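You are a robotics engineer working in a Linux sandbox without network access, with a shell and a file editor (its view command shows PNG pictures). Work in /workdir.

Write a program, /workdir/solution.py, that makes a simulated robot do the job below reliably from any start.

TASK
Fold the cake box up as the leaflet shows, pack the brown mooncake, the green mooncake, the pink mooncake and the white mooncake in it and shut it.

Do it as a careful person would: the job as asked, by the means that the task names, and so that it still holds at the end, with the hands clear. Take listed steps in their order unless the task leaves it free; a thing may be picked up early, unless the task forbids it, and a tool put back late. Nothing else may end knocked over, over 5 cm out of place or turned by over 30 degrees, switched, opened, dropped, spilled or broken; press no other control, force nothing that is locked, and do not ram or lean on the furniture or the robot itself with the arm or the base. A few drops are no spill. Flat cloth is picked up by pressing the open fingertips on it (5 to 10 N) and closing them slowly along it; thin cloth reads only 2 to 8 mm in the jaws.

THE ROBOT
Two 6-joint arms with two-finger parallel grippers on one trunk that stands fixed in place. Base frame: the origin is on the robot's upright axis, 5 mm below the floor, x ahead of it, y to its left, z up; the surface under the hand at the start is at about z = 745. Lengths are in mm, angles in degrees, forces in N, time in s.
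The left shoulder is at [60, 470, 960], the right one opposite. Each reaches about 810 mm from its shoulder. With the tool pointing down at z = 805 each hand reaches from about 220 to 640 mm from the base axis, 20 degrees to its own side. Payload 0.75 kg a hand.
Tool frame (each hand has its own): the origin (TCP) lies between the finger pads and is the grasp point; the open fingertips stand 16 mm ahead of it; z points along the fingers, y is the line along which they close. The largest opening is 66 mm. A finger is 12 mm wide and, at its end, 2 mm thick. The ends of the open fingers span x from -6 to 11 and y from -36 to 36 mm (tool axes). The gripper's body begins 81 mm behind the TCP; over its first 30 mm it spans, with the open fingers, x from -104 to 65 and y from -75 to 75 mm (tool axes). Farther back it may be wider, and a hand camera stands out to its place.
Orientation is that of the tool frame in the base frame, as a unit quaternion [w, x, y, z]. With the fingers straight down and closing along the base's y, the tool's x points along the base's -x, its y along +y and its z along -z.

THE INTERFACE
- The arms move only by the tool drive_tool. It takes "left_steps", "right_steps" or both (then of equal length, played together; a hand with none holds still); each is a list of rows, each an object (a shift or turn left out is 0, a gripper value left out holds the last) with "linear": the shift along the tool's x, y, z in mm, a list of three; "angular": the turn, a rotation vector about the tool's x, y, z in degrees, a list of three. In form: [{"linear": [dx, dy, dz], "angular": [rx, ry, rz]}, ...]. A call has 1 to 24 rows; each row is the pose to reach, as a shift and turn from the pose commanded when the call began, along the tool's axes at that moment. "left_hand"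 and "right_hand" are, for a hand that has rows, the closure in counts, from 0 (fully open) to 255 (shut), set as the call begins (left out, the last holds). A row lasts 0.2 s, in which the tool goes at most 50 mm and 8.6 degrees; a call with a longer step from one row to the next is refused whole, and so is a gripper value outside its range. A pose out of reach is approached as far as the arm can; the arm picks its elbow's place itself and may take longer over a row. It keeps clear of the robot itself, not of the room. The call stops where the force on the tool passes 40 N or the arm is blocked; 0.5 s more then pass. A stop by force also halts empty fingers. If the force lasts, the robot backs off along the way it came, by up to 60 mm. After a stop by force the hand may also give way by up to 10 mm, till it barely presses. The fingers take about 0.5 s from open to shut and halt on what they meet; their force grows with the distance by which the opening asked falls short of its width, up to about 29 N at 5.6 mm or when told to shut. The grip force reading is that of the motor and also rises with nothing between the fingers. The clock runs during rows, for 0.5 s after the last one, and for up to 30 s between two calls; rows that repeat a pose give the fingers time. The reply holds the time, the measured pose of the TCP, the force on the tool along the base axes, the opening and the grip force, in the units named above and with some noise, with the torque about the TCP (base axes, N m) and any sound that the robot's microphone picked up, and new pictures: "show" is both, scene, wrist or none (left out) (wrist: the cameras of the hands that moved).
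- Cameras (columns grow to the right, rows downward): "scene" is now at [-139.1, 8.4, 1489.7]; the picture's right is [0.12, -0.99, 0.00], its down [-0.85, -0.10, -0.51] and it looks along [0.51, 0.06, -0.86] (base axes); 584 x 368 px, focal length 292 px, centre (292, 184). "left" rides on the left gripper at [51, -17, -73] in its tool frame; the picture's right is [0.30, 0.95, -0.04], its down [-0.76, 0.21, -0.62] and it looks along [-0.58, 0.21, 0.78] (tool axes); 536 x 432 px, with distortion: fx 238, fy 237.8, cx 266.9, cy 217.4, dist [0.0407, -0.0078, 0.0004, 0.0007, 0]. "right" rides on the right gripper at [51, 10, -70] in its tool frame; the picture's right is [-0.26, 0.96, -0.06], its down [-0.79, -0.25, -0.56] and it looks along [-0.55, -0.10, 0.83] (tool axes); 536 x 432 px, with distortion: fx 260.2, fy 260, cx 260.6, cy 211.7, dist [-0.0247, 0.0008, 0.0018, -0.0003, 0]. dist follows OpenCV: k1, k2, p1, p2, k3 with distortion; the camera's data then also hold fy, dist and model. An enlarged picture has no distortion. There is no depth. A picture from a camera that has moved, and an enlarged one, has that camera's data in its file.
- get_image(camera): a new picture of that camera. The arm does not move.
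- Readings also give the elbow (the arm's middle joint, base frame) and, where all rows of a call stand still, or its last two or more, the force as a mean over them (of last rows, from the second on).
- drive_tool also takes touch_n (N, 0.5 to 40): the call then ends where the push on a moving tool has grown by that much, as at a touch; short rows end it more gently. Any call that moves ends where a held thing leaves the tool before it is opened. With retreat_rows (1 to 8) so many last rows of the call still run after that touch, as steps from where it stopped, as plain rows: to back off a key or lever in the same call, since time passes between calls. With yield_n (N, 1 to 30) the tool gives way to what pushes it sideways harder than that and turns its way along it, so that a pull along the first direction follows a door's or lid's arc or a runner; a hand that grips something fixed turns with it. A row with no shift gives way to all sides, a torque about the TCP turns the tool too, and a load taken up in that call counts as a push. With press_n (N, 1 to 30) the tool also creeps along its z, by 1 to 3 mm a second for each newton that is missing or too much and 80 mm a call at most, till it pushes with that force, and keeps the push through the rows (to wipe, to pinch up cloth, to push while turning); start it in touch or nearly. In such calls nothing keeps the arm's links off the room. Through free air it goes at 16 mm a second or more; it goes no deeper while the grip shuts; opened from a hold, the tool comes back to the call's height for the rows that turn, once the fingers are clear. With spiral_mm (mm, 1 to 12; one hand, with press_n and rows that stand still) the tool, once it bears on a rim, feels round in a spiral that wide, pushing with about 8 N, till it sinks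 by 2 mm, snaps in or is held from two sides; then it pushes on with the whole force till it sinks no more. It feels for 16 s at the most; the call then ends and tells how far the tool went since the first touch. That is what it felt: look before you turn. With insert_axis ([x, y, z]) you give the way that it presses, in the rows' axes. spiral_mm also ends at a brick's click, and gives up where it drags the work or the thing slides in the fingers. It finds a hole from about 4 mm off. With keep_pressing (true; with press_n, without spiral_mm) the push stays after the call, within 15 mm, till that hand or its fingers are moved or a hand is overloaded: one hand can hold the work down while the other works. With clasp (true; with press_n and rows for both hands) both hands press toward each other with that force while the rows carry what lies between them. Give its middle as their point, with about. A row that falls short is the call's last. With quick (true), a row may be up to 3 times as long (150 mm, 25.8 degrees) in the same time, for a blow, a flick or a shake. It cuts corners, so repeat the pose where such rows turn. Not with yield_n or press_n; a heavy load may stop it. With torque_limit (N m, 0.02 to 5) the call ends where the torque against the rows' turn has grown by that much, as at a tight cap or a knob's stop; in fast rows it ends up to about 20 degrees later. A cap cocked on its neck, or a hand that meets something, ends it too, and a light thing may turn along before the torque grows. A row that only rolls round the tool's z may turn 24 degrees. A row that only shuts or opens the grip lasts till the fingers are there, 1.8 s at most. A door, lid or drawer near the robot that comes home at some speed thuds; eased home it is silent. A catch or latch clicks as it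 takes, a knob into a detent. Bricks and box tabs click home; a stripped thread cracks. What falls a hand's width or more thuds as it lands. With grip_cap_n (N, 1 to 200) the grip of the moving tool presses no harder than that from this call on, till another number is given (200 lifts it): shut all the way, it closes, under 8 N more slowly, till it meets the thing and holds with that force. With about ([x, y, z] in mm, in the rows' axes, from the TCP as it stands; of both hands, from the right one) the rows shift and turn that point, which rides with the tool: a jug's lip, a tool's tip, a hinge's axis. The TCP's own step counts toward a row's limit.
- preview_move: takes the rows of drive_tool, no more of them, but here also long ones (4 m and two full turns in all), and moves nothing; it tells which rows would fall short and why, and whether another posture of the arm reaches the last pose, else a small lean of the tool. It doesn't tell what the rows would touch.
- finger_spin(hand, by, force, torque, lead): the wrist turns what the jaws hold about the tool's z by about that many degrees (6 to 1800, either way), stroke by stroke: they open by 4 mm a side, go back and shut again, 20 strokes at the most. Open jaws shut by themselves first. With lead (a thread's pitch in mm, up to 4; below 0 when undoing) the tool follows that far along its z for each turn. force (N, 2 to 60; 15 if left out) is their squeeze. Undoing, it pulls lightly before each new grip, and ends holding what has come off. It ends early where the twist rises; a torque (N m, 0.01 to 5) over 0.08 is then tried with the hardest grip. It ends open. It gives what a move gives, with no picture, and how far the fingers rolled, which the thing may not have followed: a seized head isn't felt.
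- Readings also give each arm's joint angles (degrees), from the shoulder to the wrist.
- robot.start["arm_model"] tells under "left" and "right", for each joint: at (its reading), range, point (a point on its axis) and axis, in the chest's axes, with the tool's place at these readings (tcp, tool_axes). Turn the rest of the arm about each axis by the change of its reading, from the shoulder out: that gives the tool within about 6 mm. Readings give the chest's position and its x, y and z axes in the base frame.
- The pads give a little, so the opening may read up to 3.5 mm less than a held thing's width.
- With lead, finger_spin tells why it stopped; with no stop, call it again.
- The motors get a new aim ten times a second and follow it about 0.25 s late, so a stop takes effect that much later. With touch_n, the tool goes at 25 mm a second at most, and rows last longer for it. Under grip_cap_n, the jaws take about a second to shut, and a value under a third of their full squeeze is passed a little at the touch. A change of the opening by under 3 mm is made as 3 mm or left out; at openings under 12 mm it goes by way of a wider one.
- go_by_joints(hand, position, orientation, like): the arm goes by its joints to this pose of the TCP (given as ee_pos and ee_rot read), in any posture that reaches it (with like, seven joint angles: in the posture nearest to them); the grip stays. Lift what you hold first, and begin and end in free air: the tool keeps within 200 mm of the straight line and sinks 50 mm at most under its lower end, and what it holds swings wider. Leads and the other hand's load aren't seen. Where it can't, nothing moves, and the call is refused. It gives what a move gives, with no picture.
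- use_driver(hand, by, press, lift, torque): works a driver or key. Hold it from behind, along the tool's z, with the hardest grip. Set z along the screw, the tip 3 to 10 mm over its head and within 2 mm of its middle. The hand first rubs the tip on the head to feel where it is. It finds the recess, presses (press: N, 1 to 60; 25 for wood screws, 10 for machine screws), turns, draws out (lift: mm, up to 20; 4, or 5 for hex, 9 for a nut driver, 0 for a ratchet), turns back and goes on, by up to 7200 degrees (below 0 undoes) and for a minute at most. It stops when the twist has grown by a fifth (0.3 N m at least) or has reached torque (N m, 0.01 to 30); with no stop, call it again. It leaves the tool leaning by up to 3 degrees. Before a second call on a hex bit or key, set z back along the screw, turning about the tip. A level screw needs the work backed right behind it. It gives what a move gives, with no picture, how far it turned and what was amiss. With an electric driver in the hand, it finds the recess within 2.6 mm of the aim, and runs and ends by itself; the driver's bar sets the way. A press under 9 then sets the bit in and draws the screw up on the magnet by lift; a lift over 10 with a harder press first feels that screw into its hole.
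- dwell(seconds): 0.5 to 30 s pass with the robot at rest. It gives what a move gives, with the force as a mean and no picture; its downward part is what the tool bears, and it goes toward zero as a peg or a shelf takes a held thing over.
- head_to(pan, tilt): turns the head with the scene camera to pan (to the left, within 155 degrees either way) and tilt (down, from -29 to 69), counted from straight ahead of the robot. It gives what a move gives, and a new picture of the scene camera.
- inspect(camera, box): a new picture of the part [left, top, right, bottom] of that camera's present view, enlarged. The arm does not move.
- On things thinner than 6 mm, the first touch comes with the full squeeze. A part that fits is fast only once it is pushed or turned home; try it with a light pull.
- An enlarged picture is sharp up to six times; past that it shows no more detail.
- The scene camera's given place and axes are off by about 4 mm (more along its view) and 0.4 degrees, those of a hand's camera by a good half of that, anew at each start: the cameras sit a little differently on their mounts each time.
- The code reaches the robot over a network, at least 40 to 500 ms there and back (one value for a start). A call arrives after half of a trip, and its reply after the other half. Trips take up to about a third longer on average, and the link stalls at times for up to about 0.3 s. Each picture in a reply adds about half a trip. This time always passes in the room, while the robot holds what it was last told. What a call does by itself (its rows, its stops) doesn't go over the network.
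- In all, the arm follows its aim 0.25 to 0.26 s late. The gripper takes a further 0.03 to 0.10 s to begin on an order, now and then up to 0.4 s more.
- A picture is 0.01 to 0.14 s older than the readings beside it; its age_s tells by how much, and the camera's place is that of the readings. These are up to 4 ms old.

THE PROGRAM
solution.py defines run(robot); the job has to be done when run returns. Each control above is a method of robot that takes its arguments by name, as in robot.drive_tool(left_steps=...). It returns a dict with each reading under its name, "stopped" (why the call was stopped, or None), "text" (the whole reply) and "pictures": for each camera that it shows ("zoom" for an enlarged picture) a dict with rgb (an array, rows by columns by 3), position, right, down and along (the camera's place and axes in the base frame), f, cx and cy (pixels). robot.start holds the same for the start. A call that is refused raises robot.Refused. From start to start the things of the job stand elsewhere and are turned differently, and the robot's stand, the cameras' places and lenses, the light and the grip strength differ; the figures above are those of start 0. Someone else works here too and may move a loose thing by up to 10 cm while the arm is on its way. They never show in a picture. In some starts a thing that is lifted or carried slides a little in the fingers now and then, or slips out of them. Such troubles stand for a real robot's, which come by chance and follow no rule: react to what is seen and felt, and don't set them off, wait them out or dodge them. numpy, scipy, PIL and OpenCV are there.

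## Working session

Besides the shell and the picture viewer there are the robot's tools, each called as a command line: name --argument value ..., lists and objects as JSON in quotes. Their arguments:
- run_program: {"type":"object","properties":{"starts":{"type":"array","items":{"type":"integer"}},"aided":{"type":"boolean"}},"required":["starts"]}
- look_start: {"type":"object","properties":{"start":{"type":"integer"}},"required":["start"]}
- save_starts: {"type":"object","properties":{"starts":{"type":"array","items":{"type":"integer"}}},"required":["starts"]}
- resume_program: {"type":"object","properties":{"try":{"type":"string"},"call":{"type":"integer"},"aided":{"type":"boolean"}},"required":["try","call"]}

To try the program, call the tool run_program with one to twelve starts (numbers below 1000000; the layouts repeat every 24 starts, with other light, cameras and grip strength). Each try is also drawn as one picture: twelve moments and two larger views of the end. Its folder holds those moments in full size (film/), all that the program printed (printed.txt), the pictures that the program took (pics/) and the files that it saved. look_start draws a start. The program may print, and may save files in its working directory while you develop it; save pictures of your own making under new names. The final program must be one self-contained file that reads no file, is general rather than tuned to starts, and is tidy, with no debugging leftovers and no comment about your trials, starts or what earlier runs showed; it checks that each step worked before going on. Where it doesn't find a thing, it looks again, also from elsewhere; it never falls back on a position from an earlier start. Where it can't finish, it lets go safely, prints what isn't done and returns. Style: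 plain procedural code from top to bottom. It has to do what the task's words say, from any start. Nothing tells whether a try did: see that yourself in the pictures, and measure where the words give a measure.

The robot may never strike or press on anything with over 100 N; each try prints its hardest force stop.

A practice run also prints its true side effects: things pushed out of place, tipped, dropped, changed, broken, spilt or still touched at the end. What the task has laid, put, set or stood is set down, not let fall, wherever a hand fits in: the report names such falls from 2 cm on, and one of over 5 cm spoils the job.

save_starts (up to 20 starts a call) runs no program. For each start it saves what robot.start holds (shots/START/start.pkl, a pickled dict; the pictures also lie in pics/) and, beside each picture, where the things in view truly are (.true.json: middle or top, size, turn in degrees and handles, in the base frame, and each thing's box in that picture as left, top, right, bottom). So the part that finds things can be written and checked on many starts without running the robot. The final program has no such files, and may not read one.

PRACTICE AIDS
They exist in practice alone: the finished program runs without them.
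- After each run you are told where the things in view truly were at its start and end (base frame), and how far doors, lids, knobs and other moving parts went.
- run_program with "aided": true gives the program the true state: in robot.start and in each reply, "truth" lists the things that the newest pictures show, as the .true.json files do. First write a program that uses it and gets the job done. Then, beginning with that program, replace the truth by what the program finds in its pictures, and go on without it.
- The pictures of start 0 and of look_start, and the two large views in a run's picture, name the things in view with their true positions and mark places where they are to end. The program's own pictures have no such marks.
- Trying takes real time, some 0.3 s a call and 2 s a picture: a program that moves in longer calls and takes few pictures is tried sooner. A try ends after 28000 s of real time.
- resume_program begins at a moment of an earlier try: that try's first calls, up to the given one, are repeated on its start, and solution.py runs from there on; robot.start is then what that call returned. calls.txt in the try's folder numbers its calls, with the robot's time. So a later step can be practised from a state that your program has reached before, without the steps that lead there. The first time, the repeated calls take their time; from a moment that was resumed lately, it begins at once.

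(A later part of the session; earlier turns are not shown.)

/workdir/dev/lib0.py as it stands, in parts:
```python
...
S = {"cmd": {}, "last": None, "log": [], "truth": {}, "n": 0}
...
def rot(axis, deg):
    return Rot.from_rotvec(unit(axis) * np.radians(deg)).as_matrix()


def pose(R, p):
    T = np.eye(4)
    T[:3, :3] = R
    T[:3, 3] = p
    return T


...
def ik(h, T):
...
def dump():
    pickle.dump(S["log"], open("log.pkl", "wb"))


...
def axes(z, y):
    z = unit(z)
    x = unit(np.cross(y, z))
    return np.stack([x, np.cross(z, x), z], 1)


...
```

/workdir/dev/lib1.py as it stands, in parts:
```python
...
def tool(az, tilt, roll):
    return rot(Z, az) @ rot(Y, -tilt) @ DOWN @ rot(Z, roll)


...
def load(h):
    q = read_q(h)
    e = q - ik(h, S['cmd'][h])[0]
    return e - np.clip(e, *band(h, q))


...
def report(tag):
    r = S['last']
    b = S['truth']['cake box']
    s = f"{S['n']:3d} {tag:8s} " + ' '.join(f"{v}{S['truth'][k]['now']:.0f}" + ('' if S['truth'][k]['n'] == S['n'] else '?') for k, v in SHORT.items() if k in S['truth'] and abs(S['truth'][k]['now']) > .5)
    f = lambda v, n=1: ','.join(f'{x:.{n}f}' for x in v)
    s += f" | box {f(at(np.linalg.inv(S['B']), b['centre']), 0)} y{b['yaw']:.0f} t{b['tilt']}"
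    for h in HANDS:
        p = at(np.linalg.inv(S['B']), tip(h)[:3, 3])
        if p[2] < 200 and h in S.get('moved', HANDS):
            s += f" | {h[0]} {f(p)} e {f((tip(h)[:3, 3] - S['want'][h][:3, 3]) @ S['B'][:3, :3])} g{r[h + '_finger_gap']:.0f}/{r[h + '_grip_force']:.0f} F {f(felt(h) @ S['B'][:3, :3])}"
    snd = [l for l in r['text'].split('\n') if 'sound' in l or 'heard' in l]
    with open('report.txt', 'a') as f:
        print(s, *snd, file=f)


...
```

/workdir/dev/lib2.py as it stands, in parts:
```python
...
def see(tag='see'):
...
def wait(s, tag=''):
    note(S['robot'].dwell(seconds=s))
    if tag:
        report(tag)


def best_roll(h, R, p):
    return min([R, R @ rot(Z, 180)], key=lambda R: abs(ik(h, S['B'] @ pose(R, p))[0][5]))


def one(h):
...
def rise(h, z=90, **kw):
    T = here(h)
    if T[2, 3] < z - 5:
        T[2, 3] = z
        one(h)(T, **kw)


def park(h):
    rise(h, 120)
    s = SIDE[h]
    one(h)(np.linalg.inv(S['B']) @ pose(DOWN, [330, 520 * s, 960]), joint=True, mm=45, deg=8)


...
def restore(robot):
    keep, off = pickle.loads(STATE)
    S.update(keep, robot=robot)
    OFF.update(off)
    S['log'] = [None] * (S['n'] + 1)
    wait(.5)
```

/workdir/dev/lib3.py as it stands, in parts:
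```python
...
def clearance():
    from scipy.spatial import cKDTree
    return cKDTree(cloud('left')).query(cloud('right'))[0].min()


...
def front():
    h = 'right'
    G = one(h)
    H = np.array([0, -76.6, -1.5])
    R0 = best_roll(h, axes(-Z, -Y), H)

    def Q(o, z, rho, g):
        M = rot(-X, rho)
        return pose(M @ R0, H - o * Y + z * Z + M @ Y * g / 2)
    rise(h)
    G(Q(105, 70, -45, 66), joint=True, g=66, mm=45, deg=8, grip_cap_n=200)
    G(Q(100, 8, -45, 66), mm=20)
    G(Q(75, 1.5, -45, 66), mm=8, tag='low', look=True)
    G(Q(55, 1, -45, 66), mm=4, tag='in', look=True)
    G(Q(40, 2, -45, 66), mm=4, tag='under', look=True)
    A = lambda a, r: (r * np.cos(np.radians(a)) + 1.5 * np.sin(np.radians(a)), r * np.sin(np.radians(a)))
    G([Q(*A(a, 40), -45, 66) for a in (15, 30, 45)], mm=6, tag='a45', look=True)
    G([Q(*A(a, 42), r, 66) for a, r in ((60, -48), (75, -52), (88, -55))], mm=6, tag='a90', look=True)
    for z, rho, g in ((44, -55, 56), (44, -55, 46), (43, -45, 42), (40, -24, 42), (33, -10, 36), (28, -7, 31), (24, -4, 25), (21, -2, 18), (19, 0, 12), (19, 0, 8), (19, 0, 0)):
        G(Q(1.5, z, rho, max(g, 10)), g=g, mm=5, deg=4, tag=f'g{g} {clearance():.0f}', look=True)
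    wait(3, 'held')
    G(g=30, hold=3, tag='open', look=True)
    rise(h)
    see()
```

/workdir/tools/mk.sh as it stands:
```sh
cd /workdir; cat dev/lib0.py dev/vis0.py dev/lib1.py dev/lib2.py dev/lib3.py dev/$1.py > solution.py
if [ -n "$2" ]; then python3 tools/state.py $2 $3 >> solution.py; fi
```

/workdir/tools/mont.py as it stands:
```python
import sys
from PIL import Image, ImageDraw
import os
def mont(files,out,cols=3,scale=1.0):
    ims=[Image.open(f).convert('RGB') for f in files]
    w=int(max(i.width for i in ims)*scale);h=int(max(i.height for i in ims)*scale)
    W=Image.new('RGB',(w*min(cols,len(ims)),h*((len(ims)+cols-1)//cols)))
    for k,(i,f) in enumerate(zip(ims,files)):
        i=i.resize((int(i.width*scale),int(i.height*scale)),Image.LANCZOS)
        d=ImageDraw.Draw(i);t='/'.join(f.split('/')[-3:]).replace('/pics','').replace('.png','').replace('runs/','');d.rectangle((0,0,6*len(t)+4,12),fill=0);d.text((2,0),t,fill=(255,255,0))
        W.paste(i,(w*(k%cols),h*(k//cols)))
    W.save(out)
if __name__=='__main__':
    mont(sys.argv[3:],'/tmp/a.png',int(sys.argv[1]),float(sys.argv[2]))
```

```bash
cd /workdir && cat runs/036_start13/report.txt | tail -60; ls runs/036_start13 runs/036_start13/pics | tail -40; tail -30 runs/036_start13/calls.txt
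```

```text
270 pinch    LS84 RS77 LF82 RF87 LB88 RB92 | box -2,-3,-2 y-1 t0 | r 1.0,-154.8,-1.4 e 1.0,-3.1,0.7 g63/6 F 1.6,0.5,11.6
271 roll     LS84 RS77 LF82 RF87 LB88 RB92 WT13 IW40 | box -2,-3,-2 y-1 t0 | r 1.5,-146.5,19.8 e 1.5,-1.5,-1.5 g55/8 F 2.9,2.5,11.5
274 back     LS84 RS77 LF82 RF87 LB88 RB92 WT3 IW16 | box -2,-2,-2 y-1 t0 | r 1.3,-157.4,0.3 e 1.3,-2.9,1.3 g65/0 F -0.4,-0.5,0.3
276 pinch    LS84 RS77 LF82 RF87 LB88 RB92 WT3 IW16 | box -2,-3,-2 y-1 t0 | r 1.2,-154.9,-0.0 e 1.2,-8.1,1.0 g56/9 F 1.3,-1.3,10.6
277 roll     LS84 RS77 LF82 RF87 LB88 RB92 WT7 IW62 | box -2,-3,-2 y-1 t0 | r 2.1,-145.6,17.7 e 2.1,-3.4,-1.2 g49/8 F 2.7,1.7,9.5
280 back     LS84 RS77 LF82 RF87 LB88 RB92 WT4 IW30 | box -1,-1,-2 y-1 t0 | r 1.8,-158.4,0.3 e 1.8,-3.9,1.3 g65/0 F -0.9,-1.0,1.2
287 pinch    LS84 RS77 LF82 RF87 LB88 RB92 WT15 IW71 | box -2,-3,-2 y-2 t0 | r 1.4,-133.5,0.0 e 1.4,-9.0,1.0 g10/11 F 1.3,-1.2,11.0
288 roll     LS84 RS77 LF82 RF87 LB88 RB92 WT51 IW74 | box -2,-3,-2 y-2 t0 | r 1.7,-132.8,3.4 e 1.7,-7.2,0.5 g6/8 F 1.5,-0.6,7.6
291 back     LS84 RS77 LF81 RF87 LB88 RB92 WT24 IW40 | box -2,3,-2 y-1 t0 | r 1.7,-137.7,0.1 e 1.7,-3.3,1.1 g25/0 F -1.2,-1.4,3.1
294 see      LS84 RS77 LF81 RF87 LB88 RB92 WT24 IW40 | box -2,4,-2 y-1 t0 | r -2.6,-135.7,89.0 e -2.6,-1.1,-1.0 g66/0 F 1.0,1.0,-7.7
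298 hold     LS84 RS77 LF81 RF87 LB88 RB92 WT24 IW40 | box 1,-1,-2 y-1 t0 | l 0.1,37.0,2.7 e 0.1,2.0,0.7 g0/13 F -3.8,5.1,19.6
299 see      LS84 RS77 LF81 RF87 LB88 RB92 WT24 IW40 | box 1,-1,-2 y-1 t0 | l 0.1,37.0,2.7 e 0.1,2.0,0.7 g0/13 F -3.8,5.1,19.6
303 low      LS84 RS77 LF81 RF87 LB88 RB92 WT24 IW40 | box 0,-0,-2 y-1 t0 | r -0.9,-131.2,22.3 e -0.9,-2.9,-1.0 g66/0 F 0.2,-0.3,0.3
305 in       LS84 RS77 LF81 RF87 LB88 RB92 WT24 IW40 | box -0,1,-2 y-1 t0 | r -2.0,-109.7,22.6 e -2.0,-1.4,-0.2 g66/0 F -0.2,-0.3,-1.9
307 under    LS84 RS77 LF81 RF87 LB88 RB92 FW5 WT24 IW40 | box -0,1,-2 y-1 t0 | r 3.7,-103.0,21.7 e 3.7,-9.7,-2.2 g66/0 F -1.9,-5.5,-0.3
309 a45      LS84 RS77 LF81 RF87 LB88 RB92 FW30 WT24 IW40 | box -0,1,-2 y-1 t0 | r 4.1,-95.4,43.4 e 4.1,-12.8,-6.7 g66/0 F -4.2,-9.0,-4.6
311 a90      LS82 RS77 LF86 RF87 LB88 RB92 FW72 WT24 IW40 | box -0,1,-2 y-1 t0 | r 6.1,-70.5,64.5 e 6.1,-9.8,-3.1 g66/0 F -2.5,-6.9,-0.9
313 g56 74   LS82 RS77 LF87 RF87 LB88 RB92 FW78 WT24 IW40 | box -0,1,-2 y-1 t0 | r 5.8,-69.4,63.4 e 5.8,-7.3,-2.1 g56/1 F -0.8,-3.8,-1.9
315 g46 78   LS82 RS77 LF88 RF88 LB88 RB92 FW83 WT24 IW40 | box -0,1,-2 y-1 t0 | r 5.1,-69.0,61.4 e 5.1,-4.1,0.0 g46/0 F -0.0,-1.9,-1.2
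317 g42 83   LS82 RS77 LF88 RF87 LB88 RB92 FW82 WT28 IW43 | box -0,1,-2 y-1 t0 | r 4.0,-68.9,56.4 e 4.0,-5.7,0.1 g42/0 F -0.1,-2.3,-0.0
319 g42 80   LS82 RS78 LF91 RF98 LB88 RB92 FW89 WT32 IW53 | box -0,1,-2 y-1 t0 | r 4.3,-60.6,51.7 e 4.3,-1.7,4.7 g42/1 F 1.7,0.8,0.9
321 g36 49   LS82 RS81 LF106 RF104 LB88 RB92 FW92 WT32 IW62 | box -0,1,-2 y-1 t0 | r 4.7,-58.0,49.9 e 4.7,2.4,15.3 g36/0 F 0.4,-0.4,7.0
323 g31 22   LS82 RS82 LF103 RF102 LB88 RB92 FW92 WT29 IW69 | box -0,1,-2 y-1 t0 | r 5.5,-58.4,49.3 e 5.5,4.3,20.9 g34/7 F -0.5,-2.2,16.0
325 g25 20   LS82 RS82 LF100 RF99 LB88 RB92 FW90 WT26 IW77 | box 1,2,-2 y-1 t0 | r 7.2,-61.5,49.5 e 7.2,4.1,26.1 g28/8 F 0.4,-1.7,16.3
327 g18 23   LS85 RS85 LF91 RF91 LB88 RB92 FW89 WT43 IW94 | box 1,2,-2 y-1 t0 | r 9.6,-67.0,42.0 e 9.6,2.1,22.1 g20/4 F 0.6,-1.7,12.9
329 g12 28   LS86 RS86 LF90 RF90 LB88 RB92 FW89 WT42 IW107 | box 1,2,-2 y-1 t0 | r 10.1,-68.8,40.4 e 10.1,3.3,22.9 g16/12 F 1.2,-1.4,13.9
331 g8 28    LS87 RS87 LF90 RF90 LB88 RB92 FW90 WT44 IW114 | box 1,2,-2 y-1 t0 | r 10.0,-69.8,39.7 e 10.0,3.3,22.2 g13/13 F 1.4,-0.8,12.7
333 g0 28    LS87 RS87 LF90 RF90 LB88 RB92 FW90 WT47 IW123 | box 1,2,-2 y-1 t0 | r 10.0,-70.6,38.7 e 10.0,2.5,21.2 g10/23 F 1.5,-0.7,12.0
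334 held     LS88 RS88 LF90 RF90 LB88 RB92 FW90 WT55 IW122 | box 1,2,-2 y-1 t0 | r 10.1,-70.9,37.6 e 10.1,2.2,20.1 g9/23 F 1.0,-1.4,11.0
336 open     LS88 RS88 LF90 RF90 LB88 RB92 FW88 WT44 IW109 | box 1,2,-2 y-1 t0 | r 1.8,-68.5,23.6 e 1.8,4.6,6.1 g30/0 F 1.0,1.2,1.7
338 see      LS88 RS88 LF89 RF89 LB86 RB92 FW83 WT36 IW92 | box -7,-12,-2 y-3 t0 | r -12.4,-83.2,44.6 e -14.2,-14.7,-45.4 g30/0 F -2.1,-2.5,-29.0
340_zoom.json
340_zoom.png
345_zoom.json
345_zoom.png
349_zoom.json
349_zoom.png
351_zoom.json
351_zoom.png
353_zoom.json
353_zoom.png
355_zoom.json
355_zoom.png
358_zoom.json
358_zoom.png
360_zoom.json
360_zoom.png
362_zoom.json
362_zoom.png
364_zoom.json
364_zoom.png
366_zoom.json
366_zoom.png
368_zoom.json
368_zoom.png
370_zoom.json
370_zoom.png
372_zoom.json
372_zoom.png
374_zoom.json
374_zoom.png
376_zoom.json
376_zoom.png
378_zoom.json
378_zoom.png
380_zoom.json
380_zoom.png
383_zoom.json
383_zoom.png
385_zoom.json
385_zoom.png
309 541.3 s inspect
310 543.8 s drive_tool
311 543.8 s inspect
312 545.0 s drive_tool
313 545.1 s inspect
314 546.1 s drive_tool
315 546.2 s inspect
316 547.4 s drive_tool
317 547.5 s inspect
318 549.4 s drive_tool
319 549.4 s inspect
320 550.9 s drive_tool
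321 550.9 s inspect
322 552.6 s drive_tool
323 552.6 s inspect
324 554.5 s drive_tool
325 554.6 s inspect
326 557.1 s drive_tool
327 557.2 s inspect
328 559.6 s drive_tool
329 559.6 s inspect
330 561.5 s drive_tool
331 561.5 s inspect
332 563.1 s drive_tool
333 563.2 s inspect
334 566.8 s dwell
335 568.4 s drive_tool
336 568.5 s inspect
337 569.7 s drive_tool
338 569.8 s inspect
```

```bash
cd /workdir && python3 tools/mont.py 3 1 runs/036_start13/pics/{364,366,368,372,376,380,383,385}_zoom.png; ls runs/036_start13; cat runs/036_start13/printed.txt; python3 - <<'E'
import pickle
L=pickle.load(open('runs/036_start13/log.pkl','rb'))
print(L[334]['r']['text'])
print(L[337]['r']['text'])
for t in L[338]['r']['truth']: print(t)
E
```

```text
calls.txt
film
film.png
log.pkl
pics
printed.txt
report.txt
solution.py
states.pkl
  LIMIT left [52.1 37.8 99.5  0.  12.7 -0. ] 434.89994111308107
  LIMIT left [52.1 38.7 99.4  0.  11.9 -0. ] 435.21918457830617
  LIMIT left [52.1 38.7 99.4  0.  11.9 -0. ] 435.21918457830617
t: 566.8
left_ee_pos: [392.3, 54.2, 763.5]
left_ee_rot: [0.226, 0.401, 0.88, -0.119]
left_force: [1.2, 0.7, 17.5]
left_mean force: [1.72, 0.37, 16.97]
left_wrist_torque: [-1.02, 0.01, 0.09]
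left_finger_gap: 0.0
left_grip_force: 12.7
left_joint angles: [51.1, 38.1, 0.0, 99.7, 2.8, 12.6, -0.5]
left_elbow: [205.9, 289.1, 1159.0]
right_ee_pos: [403.1, -65.3, 798.5]
right_ee_rot: [0.0, 0.072, 0.997, 0.023]
right_force: [-7.9, -12.6, 17.9]
right_mean force: [-7.96, -13.4, 18.28]
right_wrist_torque: [1.12, 0.07, 0.08]
right_finger_gap: 8.6
right_grip_force: 22.9
right_joint angles: [49.1, 44.9, 0.0, 71.2, 1.9, 61.8, 56.4]
right_elbow: [225.9, -277.9, 1130.0]
chest position: [-0.5, 0.1, 959.9]
chest axes: [[1.0, 0.0, 0.0005], [0.0, 1.0, 0.0001], [-0.0005, -0.0001, 1.0]]
head pan, tilt: [17.6, 51.2]
t: 569.7
left_ee_pos: [386.5, 48.9, 765.0]
left_ee_rot: [0.227, 0.412, 0.874, -0.12]
left_force: [0.0, -0.8, 18.9]
left_wrist_torque: [-0.34, -0.03, 0.01]
left_finger_gap: 0.0
left_grip_force: 12.6
left_joint angles: [52.0, 38.0, 0.0, 99.7, 2.6, 12.6, -0.9]
left_elbow: [202.0, 288.0, 1159.9]
right_ee_pos: [380.9, -74.9, 805.3]
right_ee_rot: [-0.031, 0.056, 0.998, -0.031]
right_force: [7.1, 10.6, -32.4]
right_wrist_torque: [-1.6, 0.22, -0.12]
right_finger_gap: 30.4
right_grip_force: 0.3
right_joint angles: [50.6, 45.0, 0.0, 69.8, 0.9, 70.2, 56.6]
right_elbow: [221.1, -274.0, 1129.9]
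right joints allow a turn about the tool's z of: [110.0, -230.0]
chest position: [-0.1, 0.2, 959.9]
chest axes: [[1.0, 0.0, 0.0], [0.0, 1.0, 0.0], [0.0, 0.0, 1.0]]
head pan, tilt: [17.6, 51.2]
{'name': 'cake box', 'centre': [385.0, -3.0, 742.0], 'size': [173.0, 153.0, 3.0], 'yaw': -3.0, 'tilt': 0, 'foot_top_z': [741.0, 744.0]}
{'name': 'brown mooncake', 'centre': [263.0, -230.0, 755.0], 'size': [52.0, 52.0, 28.0], 'yaw': 6.0, 'tilt': 0, 'foot_top_z': [741.0, 769.0]}
{'name': 'cake box inside', 'top': [385.0, -1.0, 744.0], 'size': [146.0, 116.0], 'yaw': -3.0}
{'name': 'green mooncake', 'centre': [437.0, -328.0, 755.0], 'size': [52.0, 52.0, 28.0], 'yaw': -60.0, 'tilt': 0, 'foot_top_z': [741.0, 769.0]}
{'name': 'pink mooncake', 'centre': [557.0, -183.0, 755.0], 'size': [52.0, 52.0, 28.0], 'yaw': 54.0, 'tilt': 0, 'foot_top_z': [741.0, 769.0]}
{'name': 'white mooncake', 'centre': [336.0, -202.0, 755.0], 'size': [52.0, 52.0, 28.0], 'yaw': 133.0, 'tilt': 0, 'foot_top_z': [741.0, 769.0]}
{'name': 'cake box wall top', 'centre': [381.0, -84.0, 796.0], 'moves': 'turns', 'axis': [-1.0, 0.05, 0.0], 'pivot': [381.0, -86.0, 793.0], 'now': 36.0, 'shut_open': [90.0, 0.0]}
{'name': 'cake box inner wall', 'centre': [382.0, -61.0, 786.0], 'handles': [[383.0, -46.0, 777.0]], 'moves': 'turns', 'axis': [-1.0, 0.05, 0.0], 'pivot': [381.0, -82.0, 799.0], 'now': 91.5, 'shut_open': [90.0, 0.0]}
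{'name': 'cake box front wall', 'centre': [381.0, -82.0, 768.0], 'moves': 'turns', 'axis': [-1.0, 0.05, 0.0], 'pivot': [381.0, -79.0, 742.0], 'now': 82.8, 'shut_open': [90.0, 0.0]}
{'name': 'cake box back wall', 'centre': [390.0, 100.0, 742.0], 'moves': 'turns', 'axis': [1.0, -0.05, 0.0], 'pivot': [389.0, 74.0, 742.0], 'now': -0.0, 'shut_open': [90.0, 0.0]}
{'name': 'cake box left back ear', 'centre': [329.0, 75.0, 769.0], 'handles': [[352.0, 76.0, 760.0]], 'moves': 'turns', 'axis': [0.04, 0.0, -1.0], 'pivot': [301.0, 75.0, 768.0], 'now': 86.3, 'shut_open': [90.0, 0.0]}
{'name': 'cake box right back ear', 'centre': [447.0, 67.0, 769.0], 'handles': [[425.0, 67.0, 766.0]], 'moves': 'turns', 'axis': [0.04, 0.0, 1.0], 'pivot': [476.0, 66.0, 768.0], 'now': 91.9, 'shut_open': [90.0, 0.0]}
{'name': 'cake box left front ear', 'centre': [323.0, -73.0, 769.0], 'handles': [[346.0, -75.0, 760.0]], 'moves': 'turns', 'axis': [-0.04, 0.0, 1.0], 'pivot': [294.0, -71.0, 768.0], 'now': 88.9, 'shut_open': [90.0, 0.0]}
{'name': 'cake box right front ear', 'centre': [439.0, -79.0, 769.0], 'handles': [[416.0, -79.0, 766.0]], 'moves': 'turns', 'axis': [-0.04, 0.0, -1.0], 'pivot': [469.0, -80.0, 768.0], 'now': 88.9, 'shut_open': [90.0, 0.0]}
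{'name': 'cake box left side', 'centre': [297.0, 2.0, 768.0], 'moves': 'turns', 'axis': [0.05, 1.0, 0.0], 'pivot': [298.0, 2.0, 742.0], 'now': 87.6, 'shut_open': [90.0, 0.0]}
{'name': 'cake box right side', 'centre': [472.0, -7.0, 768.0], 'moves': 'turns', 'axis': [-0.05, -1.0, 0.0], 'pivot': [471.0, -7.0, 742.0], 'now': 87.6, 'shut_open': [90.0, 0.0]}
```

View /tmp/a.png

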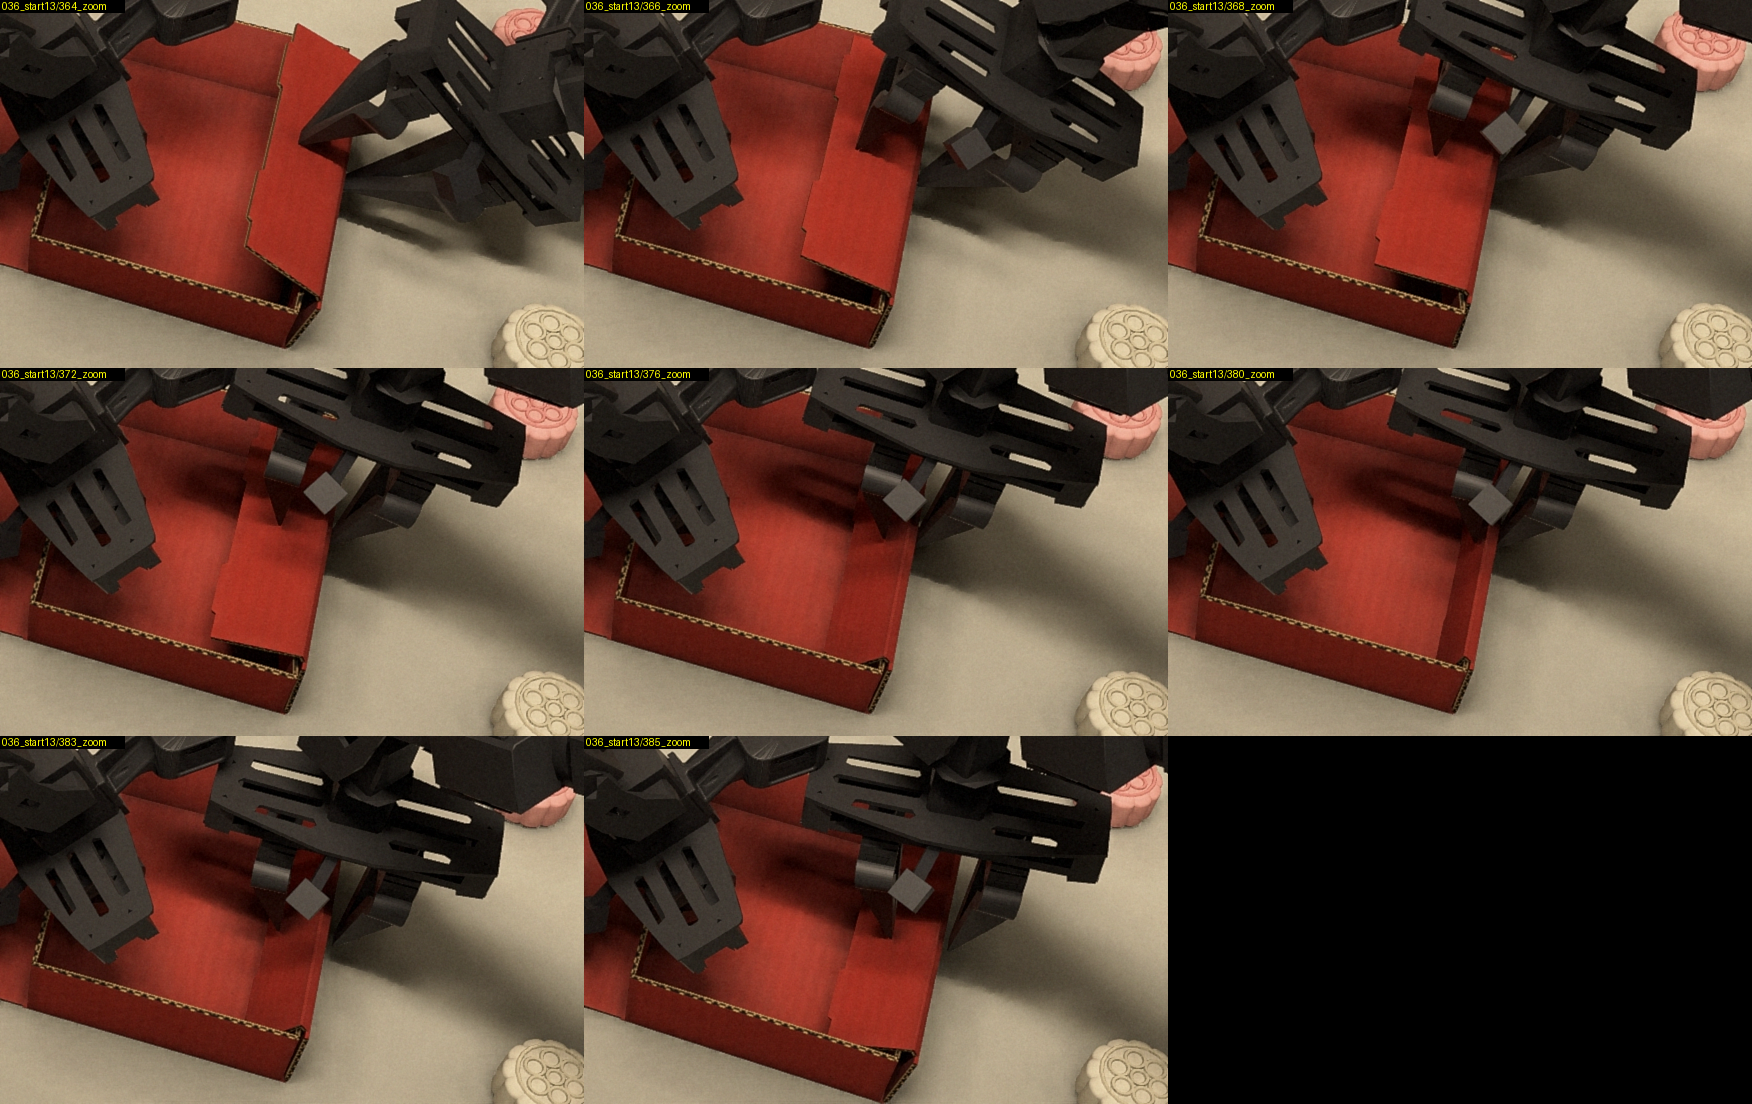

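```bash
cd /workdir && python3 - <<'E'
s=open('dev/lib3.py').read()
i=s.index("    for z, rho, g in ((44, -55, 56)")
s=s[:i]+'''    for z, rho, g in ((44, -55, 56), (44, -55, 46), (43, -45, 42), (40, -24, 42)):
        G(Q(1.5, z, rho, max(g, 10)), g=g, mm=5, deg=4, tag=f'g{g} {clearance():.0f}', look=True)
    park('left')
    see()
    latch()


def latch():
    h = 'right'
    G = one(h)
    H = np.array([0, -76.6, -1.5])
    R0 = best_roll(h, axes(-Z, -Y), H)

    def Q(o, z, rho, g):
        M = rot(-X, rho)
        return pose(M @ R0, H - o * Y + z * Z + M @ Y * g / 2)
    for z, rho, g in ((40, -10, 36), (38, -7, 31), (36, -4, 25), (34, -2, 18), (32, 0, 14), (25, 0, 24), (18, 0, 24), (12, 0, 22), (12, 0, 16), (10, 0, 12), (8, 0, 6), (5, 0, 0)):
        G(Q(1.5, z, rho, max(g, 10)), g=g, mm=5, deg=4, tag=f'g{g}', look=True)
    wait(3, 'held')
    G(g=20, hold=3, tag='open', look=True)
    rise(h)
    see()
'''
open('dev/lib3.py','w').write(s)
s=open('dev/lib1.py').read()
s=s.replace("snd = [l for l in r['text'].split('\\n') if 'sound' in l or 'heard' in l]","snd = [l for l in r['text'].split('\\n') if 'sound' in l or 'heard' in l or 'click' in l or 'thud' in l]")
open('dev/lib1.py','w').write(s)
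E
cat > dev/e16.py <<'E'

def run(robot):
    restore(robot)
    S['eye']=[0,-60,30];S['wide']=170
    front()
    dump()
E
sh tools/mk.sh e16 036 299; cat tools/state.py tools/rep.sh
```

```text
import pickle,sys,glob,numpy as np
d=glob.glob('/workdir/runs/%03d_*'%int(sys.argv[1]))[0]
print('STATE =',pickle.dumps(pickle.load(open(d+'/states.pkl','rb'))[int(sys.argv[2])]))
cd /workdir; d=$(ls -d runs/* | tail -1); echo $d; tail -n ${1:-100} $d/report.txt | cut -c1-${2:-220}
```

resume_program --try "036_start13" --call 299 --aided true

```text
start 13: the program ran to its end; ended at 581 s after 54 calls; force stops 0; side effects: cake box front is still touched; cake box inner is still touched; picture: runs/037_start13/film.png
truly, at the start (base frame, mm): cake box middle [433.0, 76.0, 742.0], turned 20.0 degrees; brown mooncake middle [263.0, -230.0, 755.0], turned 6.0 degrees; cake box inside top [433.0, 77.0, 744.0], turned 20.0 degrees; green mooncake middle [437.0, -328.0, 755.0], turned -60.0 degrees; pink mooncake middle [557.0, -183.0, 755.0], turned 54.0 degrees; white mooncake middle [360.0, -149.0, 755.0], turned 117.0 degrees; cake box left side middle [328.0, 37.0, 742.0], turned to -0.0 degrees (shut 90.0, open 0.0); cake box left back ear middle [293.0, 133.0, 742.0], turned to 0.0 degrees (shut 90.0, open 0.0); cake box left front ear middle [363.0, -59.0, 742.0], turned to -0.0 degrees (shut 90.0, open 0.0); cake box back wall middle [398.0, 172.0, 742.0], turned to -0.0 degrees (shut 90.0, open 0.0); cake box left lid wing middle [269.0, 231.0, 742.0], turned to 0.0 degrees (shut 90.0, open 0.0); cake box front wall middle [468.0, -21.0, 742.0], turned to -0.0 degrees (shut 90.0, open 0.0); cake box wall top middle [478.0, -48.0,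 742.0], turned to -0.0 degrees (shut 90.0, open 0.0); cake box lid middle [365.0, 263.0, 742.0], turned to 0.0 degrees (shut 90.0, open 0.0); cake box inner wall middle [488.0, -74.0, 742.0], turned to -0.0 degrees (shut 90.0, open 0.0); cake box right side middle [539.0, 114.0, 742.0], turned to -0.0 degrees (shut 90.0, open 0.0)
truly, at the end (base frame, mm): cake box middle [390.0, 6.0, 813.0], turned -1.0 degrees; brown mooncake middle [263.0, -230.0, 755.0], turned 6.0 degrees; cake box inside top [390.0, 8.0, 814.0], turned -1.0 degrees; green mooncake middle [437.0, -328.0, 755.0], turned -60.0 degrees; pink mooncake middle [557.0, -183.0, 755.0], turned 54.0 degrees; white mooncake middle [337.0, -202.0, 755.0], turned 135.0 degrees; cake box front wall middle [389.0, -62.0, 856.0], turned to 89.5 degrees (shut 90.0, open 0.0); cake box inner wall middle [389.0, -49.0, 859.0], turned to 114.9 degrees (shut 90.0, open 0.0); cake box wall top middle [389.0, -53.0, 882.0], turned to 49.6 degrees (shut 90.0, open 0.0); cake box right front ear middle [447.0, -60.0, 856.0], turned to 89.6 degrees (shut 90.0, open 0.0); cake box left front ear middle [331.0, -57.0, 856.0], turned to 89.6 degrees (shut 90.0, open 0.0); cake box right side middle [478.0, 11.0, 837.0], turned to 87.8 degrees (shut 90.0, open 0.0); cake box left side middle [303.0, 14.0, 837.0], turned to 87.9 degrees (shut 90.0, open 0.0); cake box right back ear middle [451.0, 82.0, 821.0], turned to 91.6 degrees (shut 90.0, open 0.0); cake box left back ear middle [333.0, 87.0, 820.0], turned to 86.6 degrees (shut 90.0, open 0.0); cake box back wall middle [392.0, 106.0, 788.0], turned to 0.6 degrees (shut 90.0, open 0.0)
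truly, parts that move: cake box left side turns from 90 (shut) to 0 (open) degrees: -0 at the start, -0 to 87.9 on the way, 87.9 at the end; cake box left back ear turns from 90 (shut) to 0 (open) degrees: 0 at the start, 0 to 87.9 on the way, 86.6 at the end; cake box left front ear turns from 90 (shut) to 0 (open) degrees: -0 at the start, -0 to 100.3 on the way, 89.6 at the end; cake box back wall turns from 90 (shut) to 0 (open) degrees: -0 at the start, -1.1 to 0.6 on the way, 0.6 at the end; cake box left lid wing turns from 90 (shut) to 0 (open) degrees: 0 at the start, 0 to 0.1 on the way, 0.1 at the end; cake box front wall turns from 90 (shut) to 0 (open) degrees: -0 at the start, -0.1 to 91.6 on the way, 89.5 at the end; cake box wall top turns from 90 (shut) to 0 (open) degrees: -0 at the start, -0.1 to 59.5 on the way, 49.6 at the end; cake box lid turns from 90 (shut) to 0 (open) degrees: 0 at the start, 0 to 0 on the way, -0 at the end
STOPPED 340 g16 stopped in row 3 (right hand): the held thing left the tool
STOPPED 342 g12 stopped in row 1 (right hand): the held thing left the tool
```

```bash
cd /workdir && sh tools/rep.sh 22
```

```text
runs/037_start13
310 a45      LS84 RS77 LF81 RF87 LB88 RB92 FW30 WT24 IW40 | box -0,1,-2 y-1 t0 | r 3.9,-95.0,43.8 e 3.9,-12.4,-6.3 g66/0 F -4.0,-8.7,-4.9
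312 a90      LS82 RS77 LF86 RF87 LB88 RB92 FW74 WT24 IW40 | box -0,1,-2 y-1 t0 | r 5.5,-68.9,64.4 e 5.5,-8.2,-3.1 g66/0 F 0.8,-1.6,-2.7
314 g56 72   LS82 RS77 LF87 RF87 LB88 RB92 FW79 WT24 IW40 | box -0,1,-2 y-1 t0 | r 4.4,-68.7,63.0 e 4.4,-6.7,-2.5 g56/1 F -0.3,-2.6,-2.9
316 g46 77   LS82 RS77 LF88 RF88 LB88 RB92 FW84 WT24 IW40 | box -0,1,-2 y-1 t0 | r 3.0,-68.2,60.1 e 3.0,-3.3,-1.3 g46/0 F 0.8,-0.1,-1.7
318 g42 83   LS82 RS77 LF88 RF88 LB88 RB92 FW83 WT28 IW44 | box -0,1,-2 y-1 t0 | r 2.7,-68.0,55.6 e 2.7,-4.8,-0.8 g42/0 F 0.8,-0.7,1.5
320 g42 80   LS82 RS78 LF92 RF100 LB88 RB92 FW90 WT32 IW52 | box -0,1,-2 y-1 t0 | r 3.1,-60.0,51.3 e 3.1,-1.1,4.3 g42/0 F 1.6,0.9,3.6
323 see      LS82 RS79 LF89 RF96 LB87 RB92 FW87 WT33 IW56 | box -3,5,-2 y-1 t0
325 g36      LS82 RS81 LF94 RF102 LB87 RB92 FW91 WT34 IW61 | box 0,1,-2 y-1 t0 | r 3.6,-59.3,50.5 e 3.6,1.1,8.9 g36/1 F 2.3,2.3,-0.7
327 g31      LS82 RS82 LF100 RF103 LB87 RB92 FW92 WT33 IW65 | box 0,1,-2 y-1 t0 | r 3.5,-58.9,49.8 e 3.5,3.8,11.4 g33/4 F 0.3,0.3,5.1
329 g25      LS82 RS83 LF99 RF102 LB87 RB92 FW91 WT30 IW72 | box 0,2,-2 y-1 t0 | r 4.0,-60.5,50.0 e 4.0,5.1,14.6 g27/6 F 0.5,0.4,7.8
331 g18      LS84 RS84 LF92 RF92 LB87 RB92 FW90 WT40 IW81 | box 0,3,-2 y-1 t0 | r 4.9,-64.4,46.9 e 4.9,4.7,14.1 g20/5 F 1.7,1.9,3.9
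333 g14      LS84 RS84 LF91 RF91 LB87 RB92 FW90 WT38 IW92 | box 0,3,-2 y-1 t0 | r 5.1,-65.7,46.3 e 5.1,5.4,15.8 g18/12 F 0.5,0.1,7.5
335 g24      LS85 RS85 LF92 RF92 LB87 RB92 FW91 WT43 IW95 | box -1,0,-2 y0 t0 | r 3.7,-64.3,35.5 e 3.7,1.8,12.0 g25/3 F 0.7,0.4,4.2
337 g24      LS86 RS86 LF92 RF92 LB87 RB92 FW91 WT44 IW100 | box 0,2,-2 y0 t0 | r 4.8,-62.7,29.6 e 4.8,3.4,13.1 g25/4 F 0.1,-0.4,6.6
339 g22      LS86 RS86 LF91 RF91 LB87 RB92 FW90 WT48 IW108 | box 0,1,-2 y0 t0 | r 4.1,-64.4,20.4 e 4.1,2.7,9.9 g23/4 F 1.0,0.9,5.1
341 g16      LS88 RS88 LF90 RF90 LB87 RB92 FW90 WT52 IW116 | box -2,-1,-2 y-1 t0 | r 0.3,-70.0,12.6 e 0.3,0.1,2.1 g17/2 F -0.0,-0.0,3.0
343 g12      LS88 RS88 LF90 RF90 LB87 RB92 FW90 WT54 IW119 | box -2,-1,-2 y-1 t0 | r 0.3,-71.3,12.4 e 0.3,0.8,3.9 g13/2 F 0.0,0.0,3.1
345 g6       LS88 RS88 LF90 RF90 LB87 RB92 FW90 WT58 IW121 BW-1 | box -1,2,-1 y-1 t1 | r 0.7,-70.7,12.5 e 0.7,2.4,6.0 g9/14 F -0.8,-1.0,6.0
347 g0       LS88 RS88 LF90 RF90 LB87 RB92 FW90 WT59 IW120 BW-1 | box 0,3,-1 y-1 t1 | r 2.4,-69.5,12.7 e 2.4,3.6,9.2 g9/14 F -0.4,-0.5,6.6
348 held     LS88 RS88 LF90 RF90 LB87 RB92 FW90 WT60 IW120 BW-1 | box 0,4,-1 y-1 t1 | r 2.8,-69.1,12.6 e 2.8,4.0,9.1 g9/14 F -0.0,-0.1,6.0
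350 open     LS88 RS88 LF90 RF90 LB87 RB92 FW90 WT50 IW115 | box 1,-1,-2 y-1 t0 | r 3.1,-69.2,11.9 e 3.1,3.9,8.4 g19/2 F 0.2,0.2,4.5
353 see      LS88 RS88 LF90 RF90 LB87 RB92 FW90 WT50 IW115 BW1 | box 1,-7,69 y-1 t14 | r 3.6,-69.3,101.1 e 0.5,-0.1,11.1 g19/2 F 0.0,0.0,0.0
```

```bash
cd /workdir && python3 - <<'E'
s=open('dev/lib3.py').read()
s=s.replace("H = np.array([0, -76.6, -1.5])","H = np.array([25, -76.6, -1.5])")
i=s.index("    for z, rho, g in ((40, -10, 36)")
s=s[:i]+'''    for z, rho, g in ((42, -10, 36), (42, -7, 31), (40, -4, 25), (38, -2, 20), (30, 0, 24), (22, 0, 24), (16, 0, 22), (16, 0, 16), (16, 0, 11)):
        G(Q(2, z, rho, max(g, 10)), g=g, mm=5, deg=4, tag=f'g{g}', look=True)
    see()
    top()


def top():
    h = 'left'
    G = one(h)
    p = np.array([-45, -77, 51.])
    R = min([tool(-75, 60, r) for r in (90, -90)], key=lambda R: abs(ik(h, S['B'] @ pose(R, p))[0][5]))
    print(ik(h, S['B'] @ pose(R, p)))
    G(pose(R, p + [-20, 60, 70]), joint=True, g=0, mm=45, deg=8)
    G(pose(R, p + 12 * Z), mm=15, tag=f'over {clearance():.0f}', look=True)
    for f in (2, 6, 10, 14, 18):
        G(pose(R, p + 2 * Z), mm=3, push=f, tag=f'f{f} {clearance():.0f}', look=True)
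    wait(3, 'held')
    G(pose(R, p + 12 * Z), mm=15, tag='up', look=True)
    G(pose(R, p + [-20, 60, 70]))
    one('right')(g=30, hold=3, tag='open', look=True)
    see()
'''
open('dev/lib3.py','w').write(s)
E
sh tools/mk.sh e16 036 299
```

```text
(no output)
```

resume_program --try "036_start13" --call 299 --aided true

```text
start 13: the program crashed; ended at 590 s after 60 calls; force stops 1, the hardest at 40 N; side effects: cake box roll is still touched; cake box inner is still touched; cake box left side is still touched; picture: runs/038_start13/film.png
truly, at the start (base frame, mm): cake box middle [433.0, 76.0, 742.0], turned 20.0 degrees; brown mooncake middle [263.0, -230.0, 755.0], turned 6.0 degrees; cake box inside top [433.0, 77.0, 744.0], turned 20.0 degrees; green mooncake middle [437.0, -328.0, 755.0], turned -60.0 degrees; pink mooncake middle [557.0, -183.0, 755.0], turned 54.0 degrees; white mooncake middle [360.0, -149.0, 755.0], turned 117.0 degrees; cake box left side middle [328.0, 37.0, 742.0], turned to -0.0 degrees (shut 90.0, open 0.0); cake box left back ear middle [293.0, 133.0, 742.0], turned to 0.0 degrees (shut 90.0, open 0.0); cake box left front ear middle [363.0, -59.0, 742.0], turned to -0.0 degrees (shut 90.0, open 0.0); cake box back wall middle [398.0, 172.0, 742.0], turned to -0.0 degrees (shut 90.0, open 0.0); cake box left lid wing middle [269.0, 231.0, 742.0], turned to 0.0 degrees (shut 90.0, open 0.0); cake box front wall middle [468.0, -21.0, 742.0], turned to -0.0 degrees (shut 90.0, open 0.0); cake box wall top middle [478.0, -48.0, 742.0], turned to -0.0 degrees (shut 90.0, open 0.0); cake box lid middle [365.0, 263.0, 742.0], turned to 0.0 degrees (shut 90.0, open 0.0); cake box inner wall middle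 [488.0, -74.0, 742.0], turned to -0.0 degrees (shut 90.0, open 0.0); cake box right side middle [539.0, 114.0, 742.0], turned to -0.0 degrees (shut 90.0, open 0.0)
truly, at the end (base frame, mm): cake box middle [363.0, 58.0, 746.0], turned -3.0 degrees; brown mooncake middle [263.0, -230.0, 755.0], turned 6.0 degrees; cake box inside top [363.0, 60.0, 747.0], turned -3.0 degrees; green mooncake middle [437.0, -328.0, 755.0], turned -60.0 degrees; pink mooncake middle [557.0, -183.0, 755.0], turned 54.0 degrees; white mooncake middle [350.0, -209.0, 755.0], turned 126.0 degrees; cake box wall top middle [362.0, -18.0, 800.0], turned to 37.9 degrees (shut 90.0, open 0.0); cake box left front ear middle [301.0, -12.0, 777.0], turned to 90.0 degrees (shut 90.0, open 0.0); cake box inner wall middle [363.0, 6.0, 789.0], turned to 84.4 degrees (shut 90.0, open 0.0); cake box front wall middle [361.0, -19.0, 771.0], turned to 88.4 degrees (shut 90.0, open 0.0); cake box left side middle [275.0, 62.0, 775.0], turned to 83.7 degrees (shut 90.0, open 0.0); cake box right side middle [453.0, 55.0, 768.0], turned to 83.8 degrees (shut 90.0, open 0.0); cake box left back ear middle [307.0, 136.0, 777.0], turned to 87.0 degrees (shut 90.0, open 0.0); cake box right back ear middle [428.0, 128.0, 772.0], turned to 91.8 degrees (shut 90.0, open 0.0); cake box back wall middle [368.0, 161.0, 746.0], turned to 0.6 degrees (shut 90.0, open 0.0); cake box lid middle [372.0, 258.0, 747.0], turned to 0.0 degrees (shut 90.0, open 0.0)
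truly, parts that move: cake box left side turns from 90 (shut) to 0 (open) degrees: -0 at the start, -0 to 83.7 on the way, 83.7 at the end; cake box left back ear turns from 90 (shut) to 0 (open) degrees: 0 at the start, 0 to 87.9 on the way, 87 at the end; cake box left front ear turns from 90 (shut) to 0 (open) degrees: -0 at the start, -0 to 95.1 on the way, 90 at the end; cake box back wall turns from 90 (shut) to 0 (open) degrees: -0 at the start, -0 to 0.7 on the way, 0.6 at the end; cake box left lid wing turns from 90 (shut) to 0 (open) degrees: 0 at the start, 0 to 0 on the way, 0 at the end; cake box front wall turns from 90 (shut) to 0 (open) degrees: -0 at the start, -0 to 91 on the way, 88.4 at the end; cake box wall top turns from 90 (shut) to 0 (open) degrees: -0 at the start, -0 to 40.7 on the way, 37.9 at the end; cake box lid turns from 90 (shut) to 0 (open) degrees: 0 at the start, 0 to 0 on the way, 0 at the end
(array([ 56.2,  44.3,  98.4, 140.8,  26.6, -63.7]), np.float64(439.010219226174))
STOPPED 359  stopped in row 3 (left hand): the force on the tool passed its limit at 40 N (the readings are from after the stop)
Traceback (most recent call last):
  File "solution.py", line 829, in run
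    front()
    ~~~~~^^
  File "solution.py", line 792, in front
    latch()
    ~~~~~^^
  File "solution.py", line 807, in latch
    top()
    ~~~^^
  File "solution.py", line 822, in top
    G(pose(R, p + [-20, 60, 70]))
    ~^^^^^^^^^^^^^^^^^^^^^^^^^^^^
  File "solution.py", line 502, in G
    return go(**{h: T}, **kw)
  File "solution.py", line 418, in go
    raise RuntimeError('stopped')
RuntimeError: stopped
```

```bash
cd /workdir && sh tools/rep.sh 26
```

```text
runs/038_start13
308 under    LS84 RS77 LF81 RF87 LB88 RB92 FW4 WT24 IW40 | box -0,1,-2 y-1 t0 | r 29.5,-103.9,21.7 e 4.5,-10.7,-2.2 g66/0 F -1.3,-4.7,-1.0
310 a45      LS84 RS77 LF81 RF87 LB88 RB92 FW29 WT24 IW40 | box -0,1,-2 y-1 t0 | r 29.9,-96.5,44.2 e 4.9,-13.9,-5.9 g66/0 F -2.0,-6.3,-5.0
312 a90      LS82 RS77 LF86 RF87 LB88 RB92 FW72 WT24 IW40 | box -0,1,-2 y-1 t0 | r 31.5,-70.5,64.0 e 6.5,-9.9,-3.5 g66/0 F 0.3,-2.8,-2.0
314 g56 75   LS82 RS77 LF87 RF87 LB88 RB92 FW77 WT24 IW40 | box -0,1,-2 y-1 t0 | r 31.1,-70.0,62.9 e 6.1,-7.9,-2.6 g57/1 F 1.2,-1.3,-2.3
316 g46 79   LS82 RS77 LF88 RF88 LB88 RB92 FW82 WT24 IW40 | box -0,1,-2 y-1 t0 | r 30.1,-69.1,60.5 e 5.1,-4.2,-0.9 g47/1 F 0.9,-0.7,-0.8
318 g42 84   LS82 RS77 LF88 RF87 LB88 RB92 FW81 WT28 IW44 | box -0,1,-2 y-1 t0 | r 28.8,-69.1,56.0 e 3.8,-5.8,-0.4 g42/0 F 1.4,-0.2,0.2
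320 g42 78   LS82 RS78 LF90 RF98 LB88 RB92 FW88 WT32 IW52 | box -0,1,-2 y-1 t0 | r 29.0,-61.3,51.9 e 4.0,-2.4,4.8 g42/0 F 1.1,-0.2,3.3
323 see      LS82 RS79 LF89 RF95 LB87 RB92 FW85 WT34 IW56 | box -4,4,-2 y-1 t0
325 g36      LS82 RS81 LF91 RF100 LB87 RB92 FW88 WT35 IW61 | box -0,1,-2 y-1 t0 | r 29.3,-61.2,51.1 e 4.3,-0.3,7.5 g36/0 F 2.0,1.3,-0.0
327 g31      LS82 RS82 LF92 RF100 LB87 RB92 FW89 WT34 IW63 | box -0,1,-2 y-1 t0 | r 29.2,-61.7,51.3 e 4.2,1.5,8.9 g32/3 F 1.7,1.5,1.2
329 g25      LS82 RS82 LF91 RF91 LB87 RB92 FW88 WT38 IW65 | box -0,1,-2 y-1 t0 | r 28.8,-64.1,51.2 e 3.8,2.0,11.8 g26/2 F 0.8,0.4,4.2
331 g20      LS82 RS82 LF92 RF92 LB87 RB92 FW89 WT40 IW68 | box -0,1,-2 y-1 t0 | r 29.0,-65.0,50.7 e 4.0,3.6,13.9 g22/4 F 1.0,0.8,5.1
333 g24      LS83 RS83 LF95 RF95 LB87 RB92 FW91 WT40 IW66 | box -0,1,-2 y-1 t0 | r 29.2,-62.8,49.7 e 4.2,3.8,21.2 g25/0 F -0.2,-0.4,9.5
335 g24      LS83 RS83 LF95 RF95 LB87 RB92 FW91 WT41 IW65 | box 1,3,-2 y-1 t0 | r 30.0,-60.7,49.7 e 5.0,5.9,29.2 g25/1 F -1.5,-1.9,15.3
337 g22      LS83 RS83 LF95 RF95 LB87 RB92 FW91 WT40 IW66 | box 1,3,-2 y-1 t0 | r 30.2,-60.8,49.6 e 5.2,6.8,35.1 g25/5 F -2.0,-2.5,19.0
339 g16      LS83 RS83 LF94 RF94 LB87 RB92 FW91 WT37 IW76 | box 3,6,-2 y0 t0 | r 31.9,-60.6,49.9 e 6.9,10.0,35.4 g19/6 F -1.0,-0.8,17.9
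341 g11      LS83 RS83 LF93 RF93 LB87 RB92 FW91 WT35 IW82 | box 3,6,-2 y0 t0 | r 32.0,-62.2,49.9 e 7.0,10.9,35.4 g16/12 F -0.6,-0.2,17.8
342 see      LS83 RS83 LF93 RF93 LB87 RB92 FW91 WT35 IW82 | box 3,6,-2 y0 t0 | r 32.0,-62.2,49.9 e 7.0,10.9,35.4 g16/12 F -0.6,-0.2,17.8
345 over 41  LS83 RS83 LF93 RF93 LB87 RB92 FW91 WT35 IW83 | box 0,0,-2 y0 t0 | l -45.6,-74.5,61.7 e -0.6,2.5,-1.3 g0/13 F -4.6,8.0,1.4
347 f2 18    LS83 RS83 LF93 RF93 LB87 RB92 FW91 WT35 IW83 | box 0,0,-2 y0 t0 | l -42.8,-76.7,56.5 e 2.2,0.3,3.5 g0/12 F -0.7,1.3,0.9
349 f6 22    LS83 RS83 LF93 RF93 LB87 RB92 FW91 WT36 IW83 | box 0,0,-2 y0 t0 | l -42.7,-76.9,56.1 e 2.3,0.1,3.1 g0/13 F 1.3,-2.2,1.5
351 f10 22   LS83 RS83 LF93 RF93 LB87 RB92 FW91 WT36 IW83 | box 0,0,-2 y0 t0 | l -42.6,-77.1,55.9 e 2.4,-0.1,2.9 g0/13 F 6.3,-11.0,-0.6
353 f14 22   LS83 RS83 LF94 RF94 LB87 RB92 FW91 WT37 IW82 | box 0,0,-2 y0 t0 | l -42.5,-76.9,55.9 e 2.5,0.1,2.9 g0/13 F 4.4,-8.5,2.3
355 f18 21   LS84 RS84 LF94 RF94 LB87 RB92 FW91 WT39 IW80 | box 0,0,-2 y0 t0 | l -42.5,-76.6,55.4 e 2.5,0.4,2.4 g0/12 F 2.0,-4.6,5.4
356 held     LS84 RS84 LF94 RF94 LB87 RB92 FW91 WT40 IW80 | box 0,0,-2 y0 t0 | l -42.4,-76.8,55.4 e 2.6,0.2,2.4 g0/12 F 4.1,-8.3,3.4
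358 up       LS84 RS84 LF94 RF94 LB87 RB92 FW91 WT40 IW80 | box -1,1,-2 y0 t0 | l -43.5,-74.6,55.9 e 1.5,2.4,-7.1 g0/13 F 4.6,-8.0,-8.2
```

```bash
cd /workdir && f=$(ls runs/038_start13/pics/*zoom.png | tail -7); python3 tools/mont.py 2 1 $(echo $f | cut -d' ' -f1,6,7) runs/038_start13/film/$(ls runs/038_start13/film | grep png | tail -1); ls runs/038_start13/film
```

```text
00_530s.png
01_530s.png
02_558s.png
03_558s.png
04_558s.png
05_558s.png
06_589s.png
07_589s.png
08_589s.png
09_589s.png
10_590s.png
11_590s.png
```

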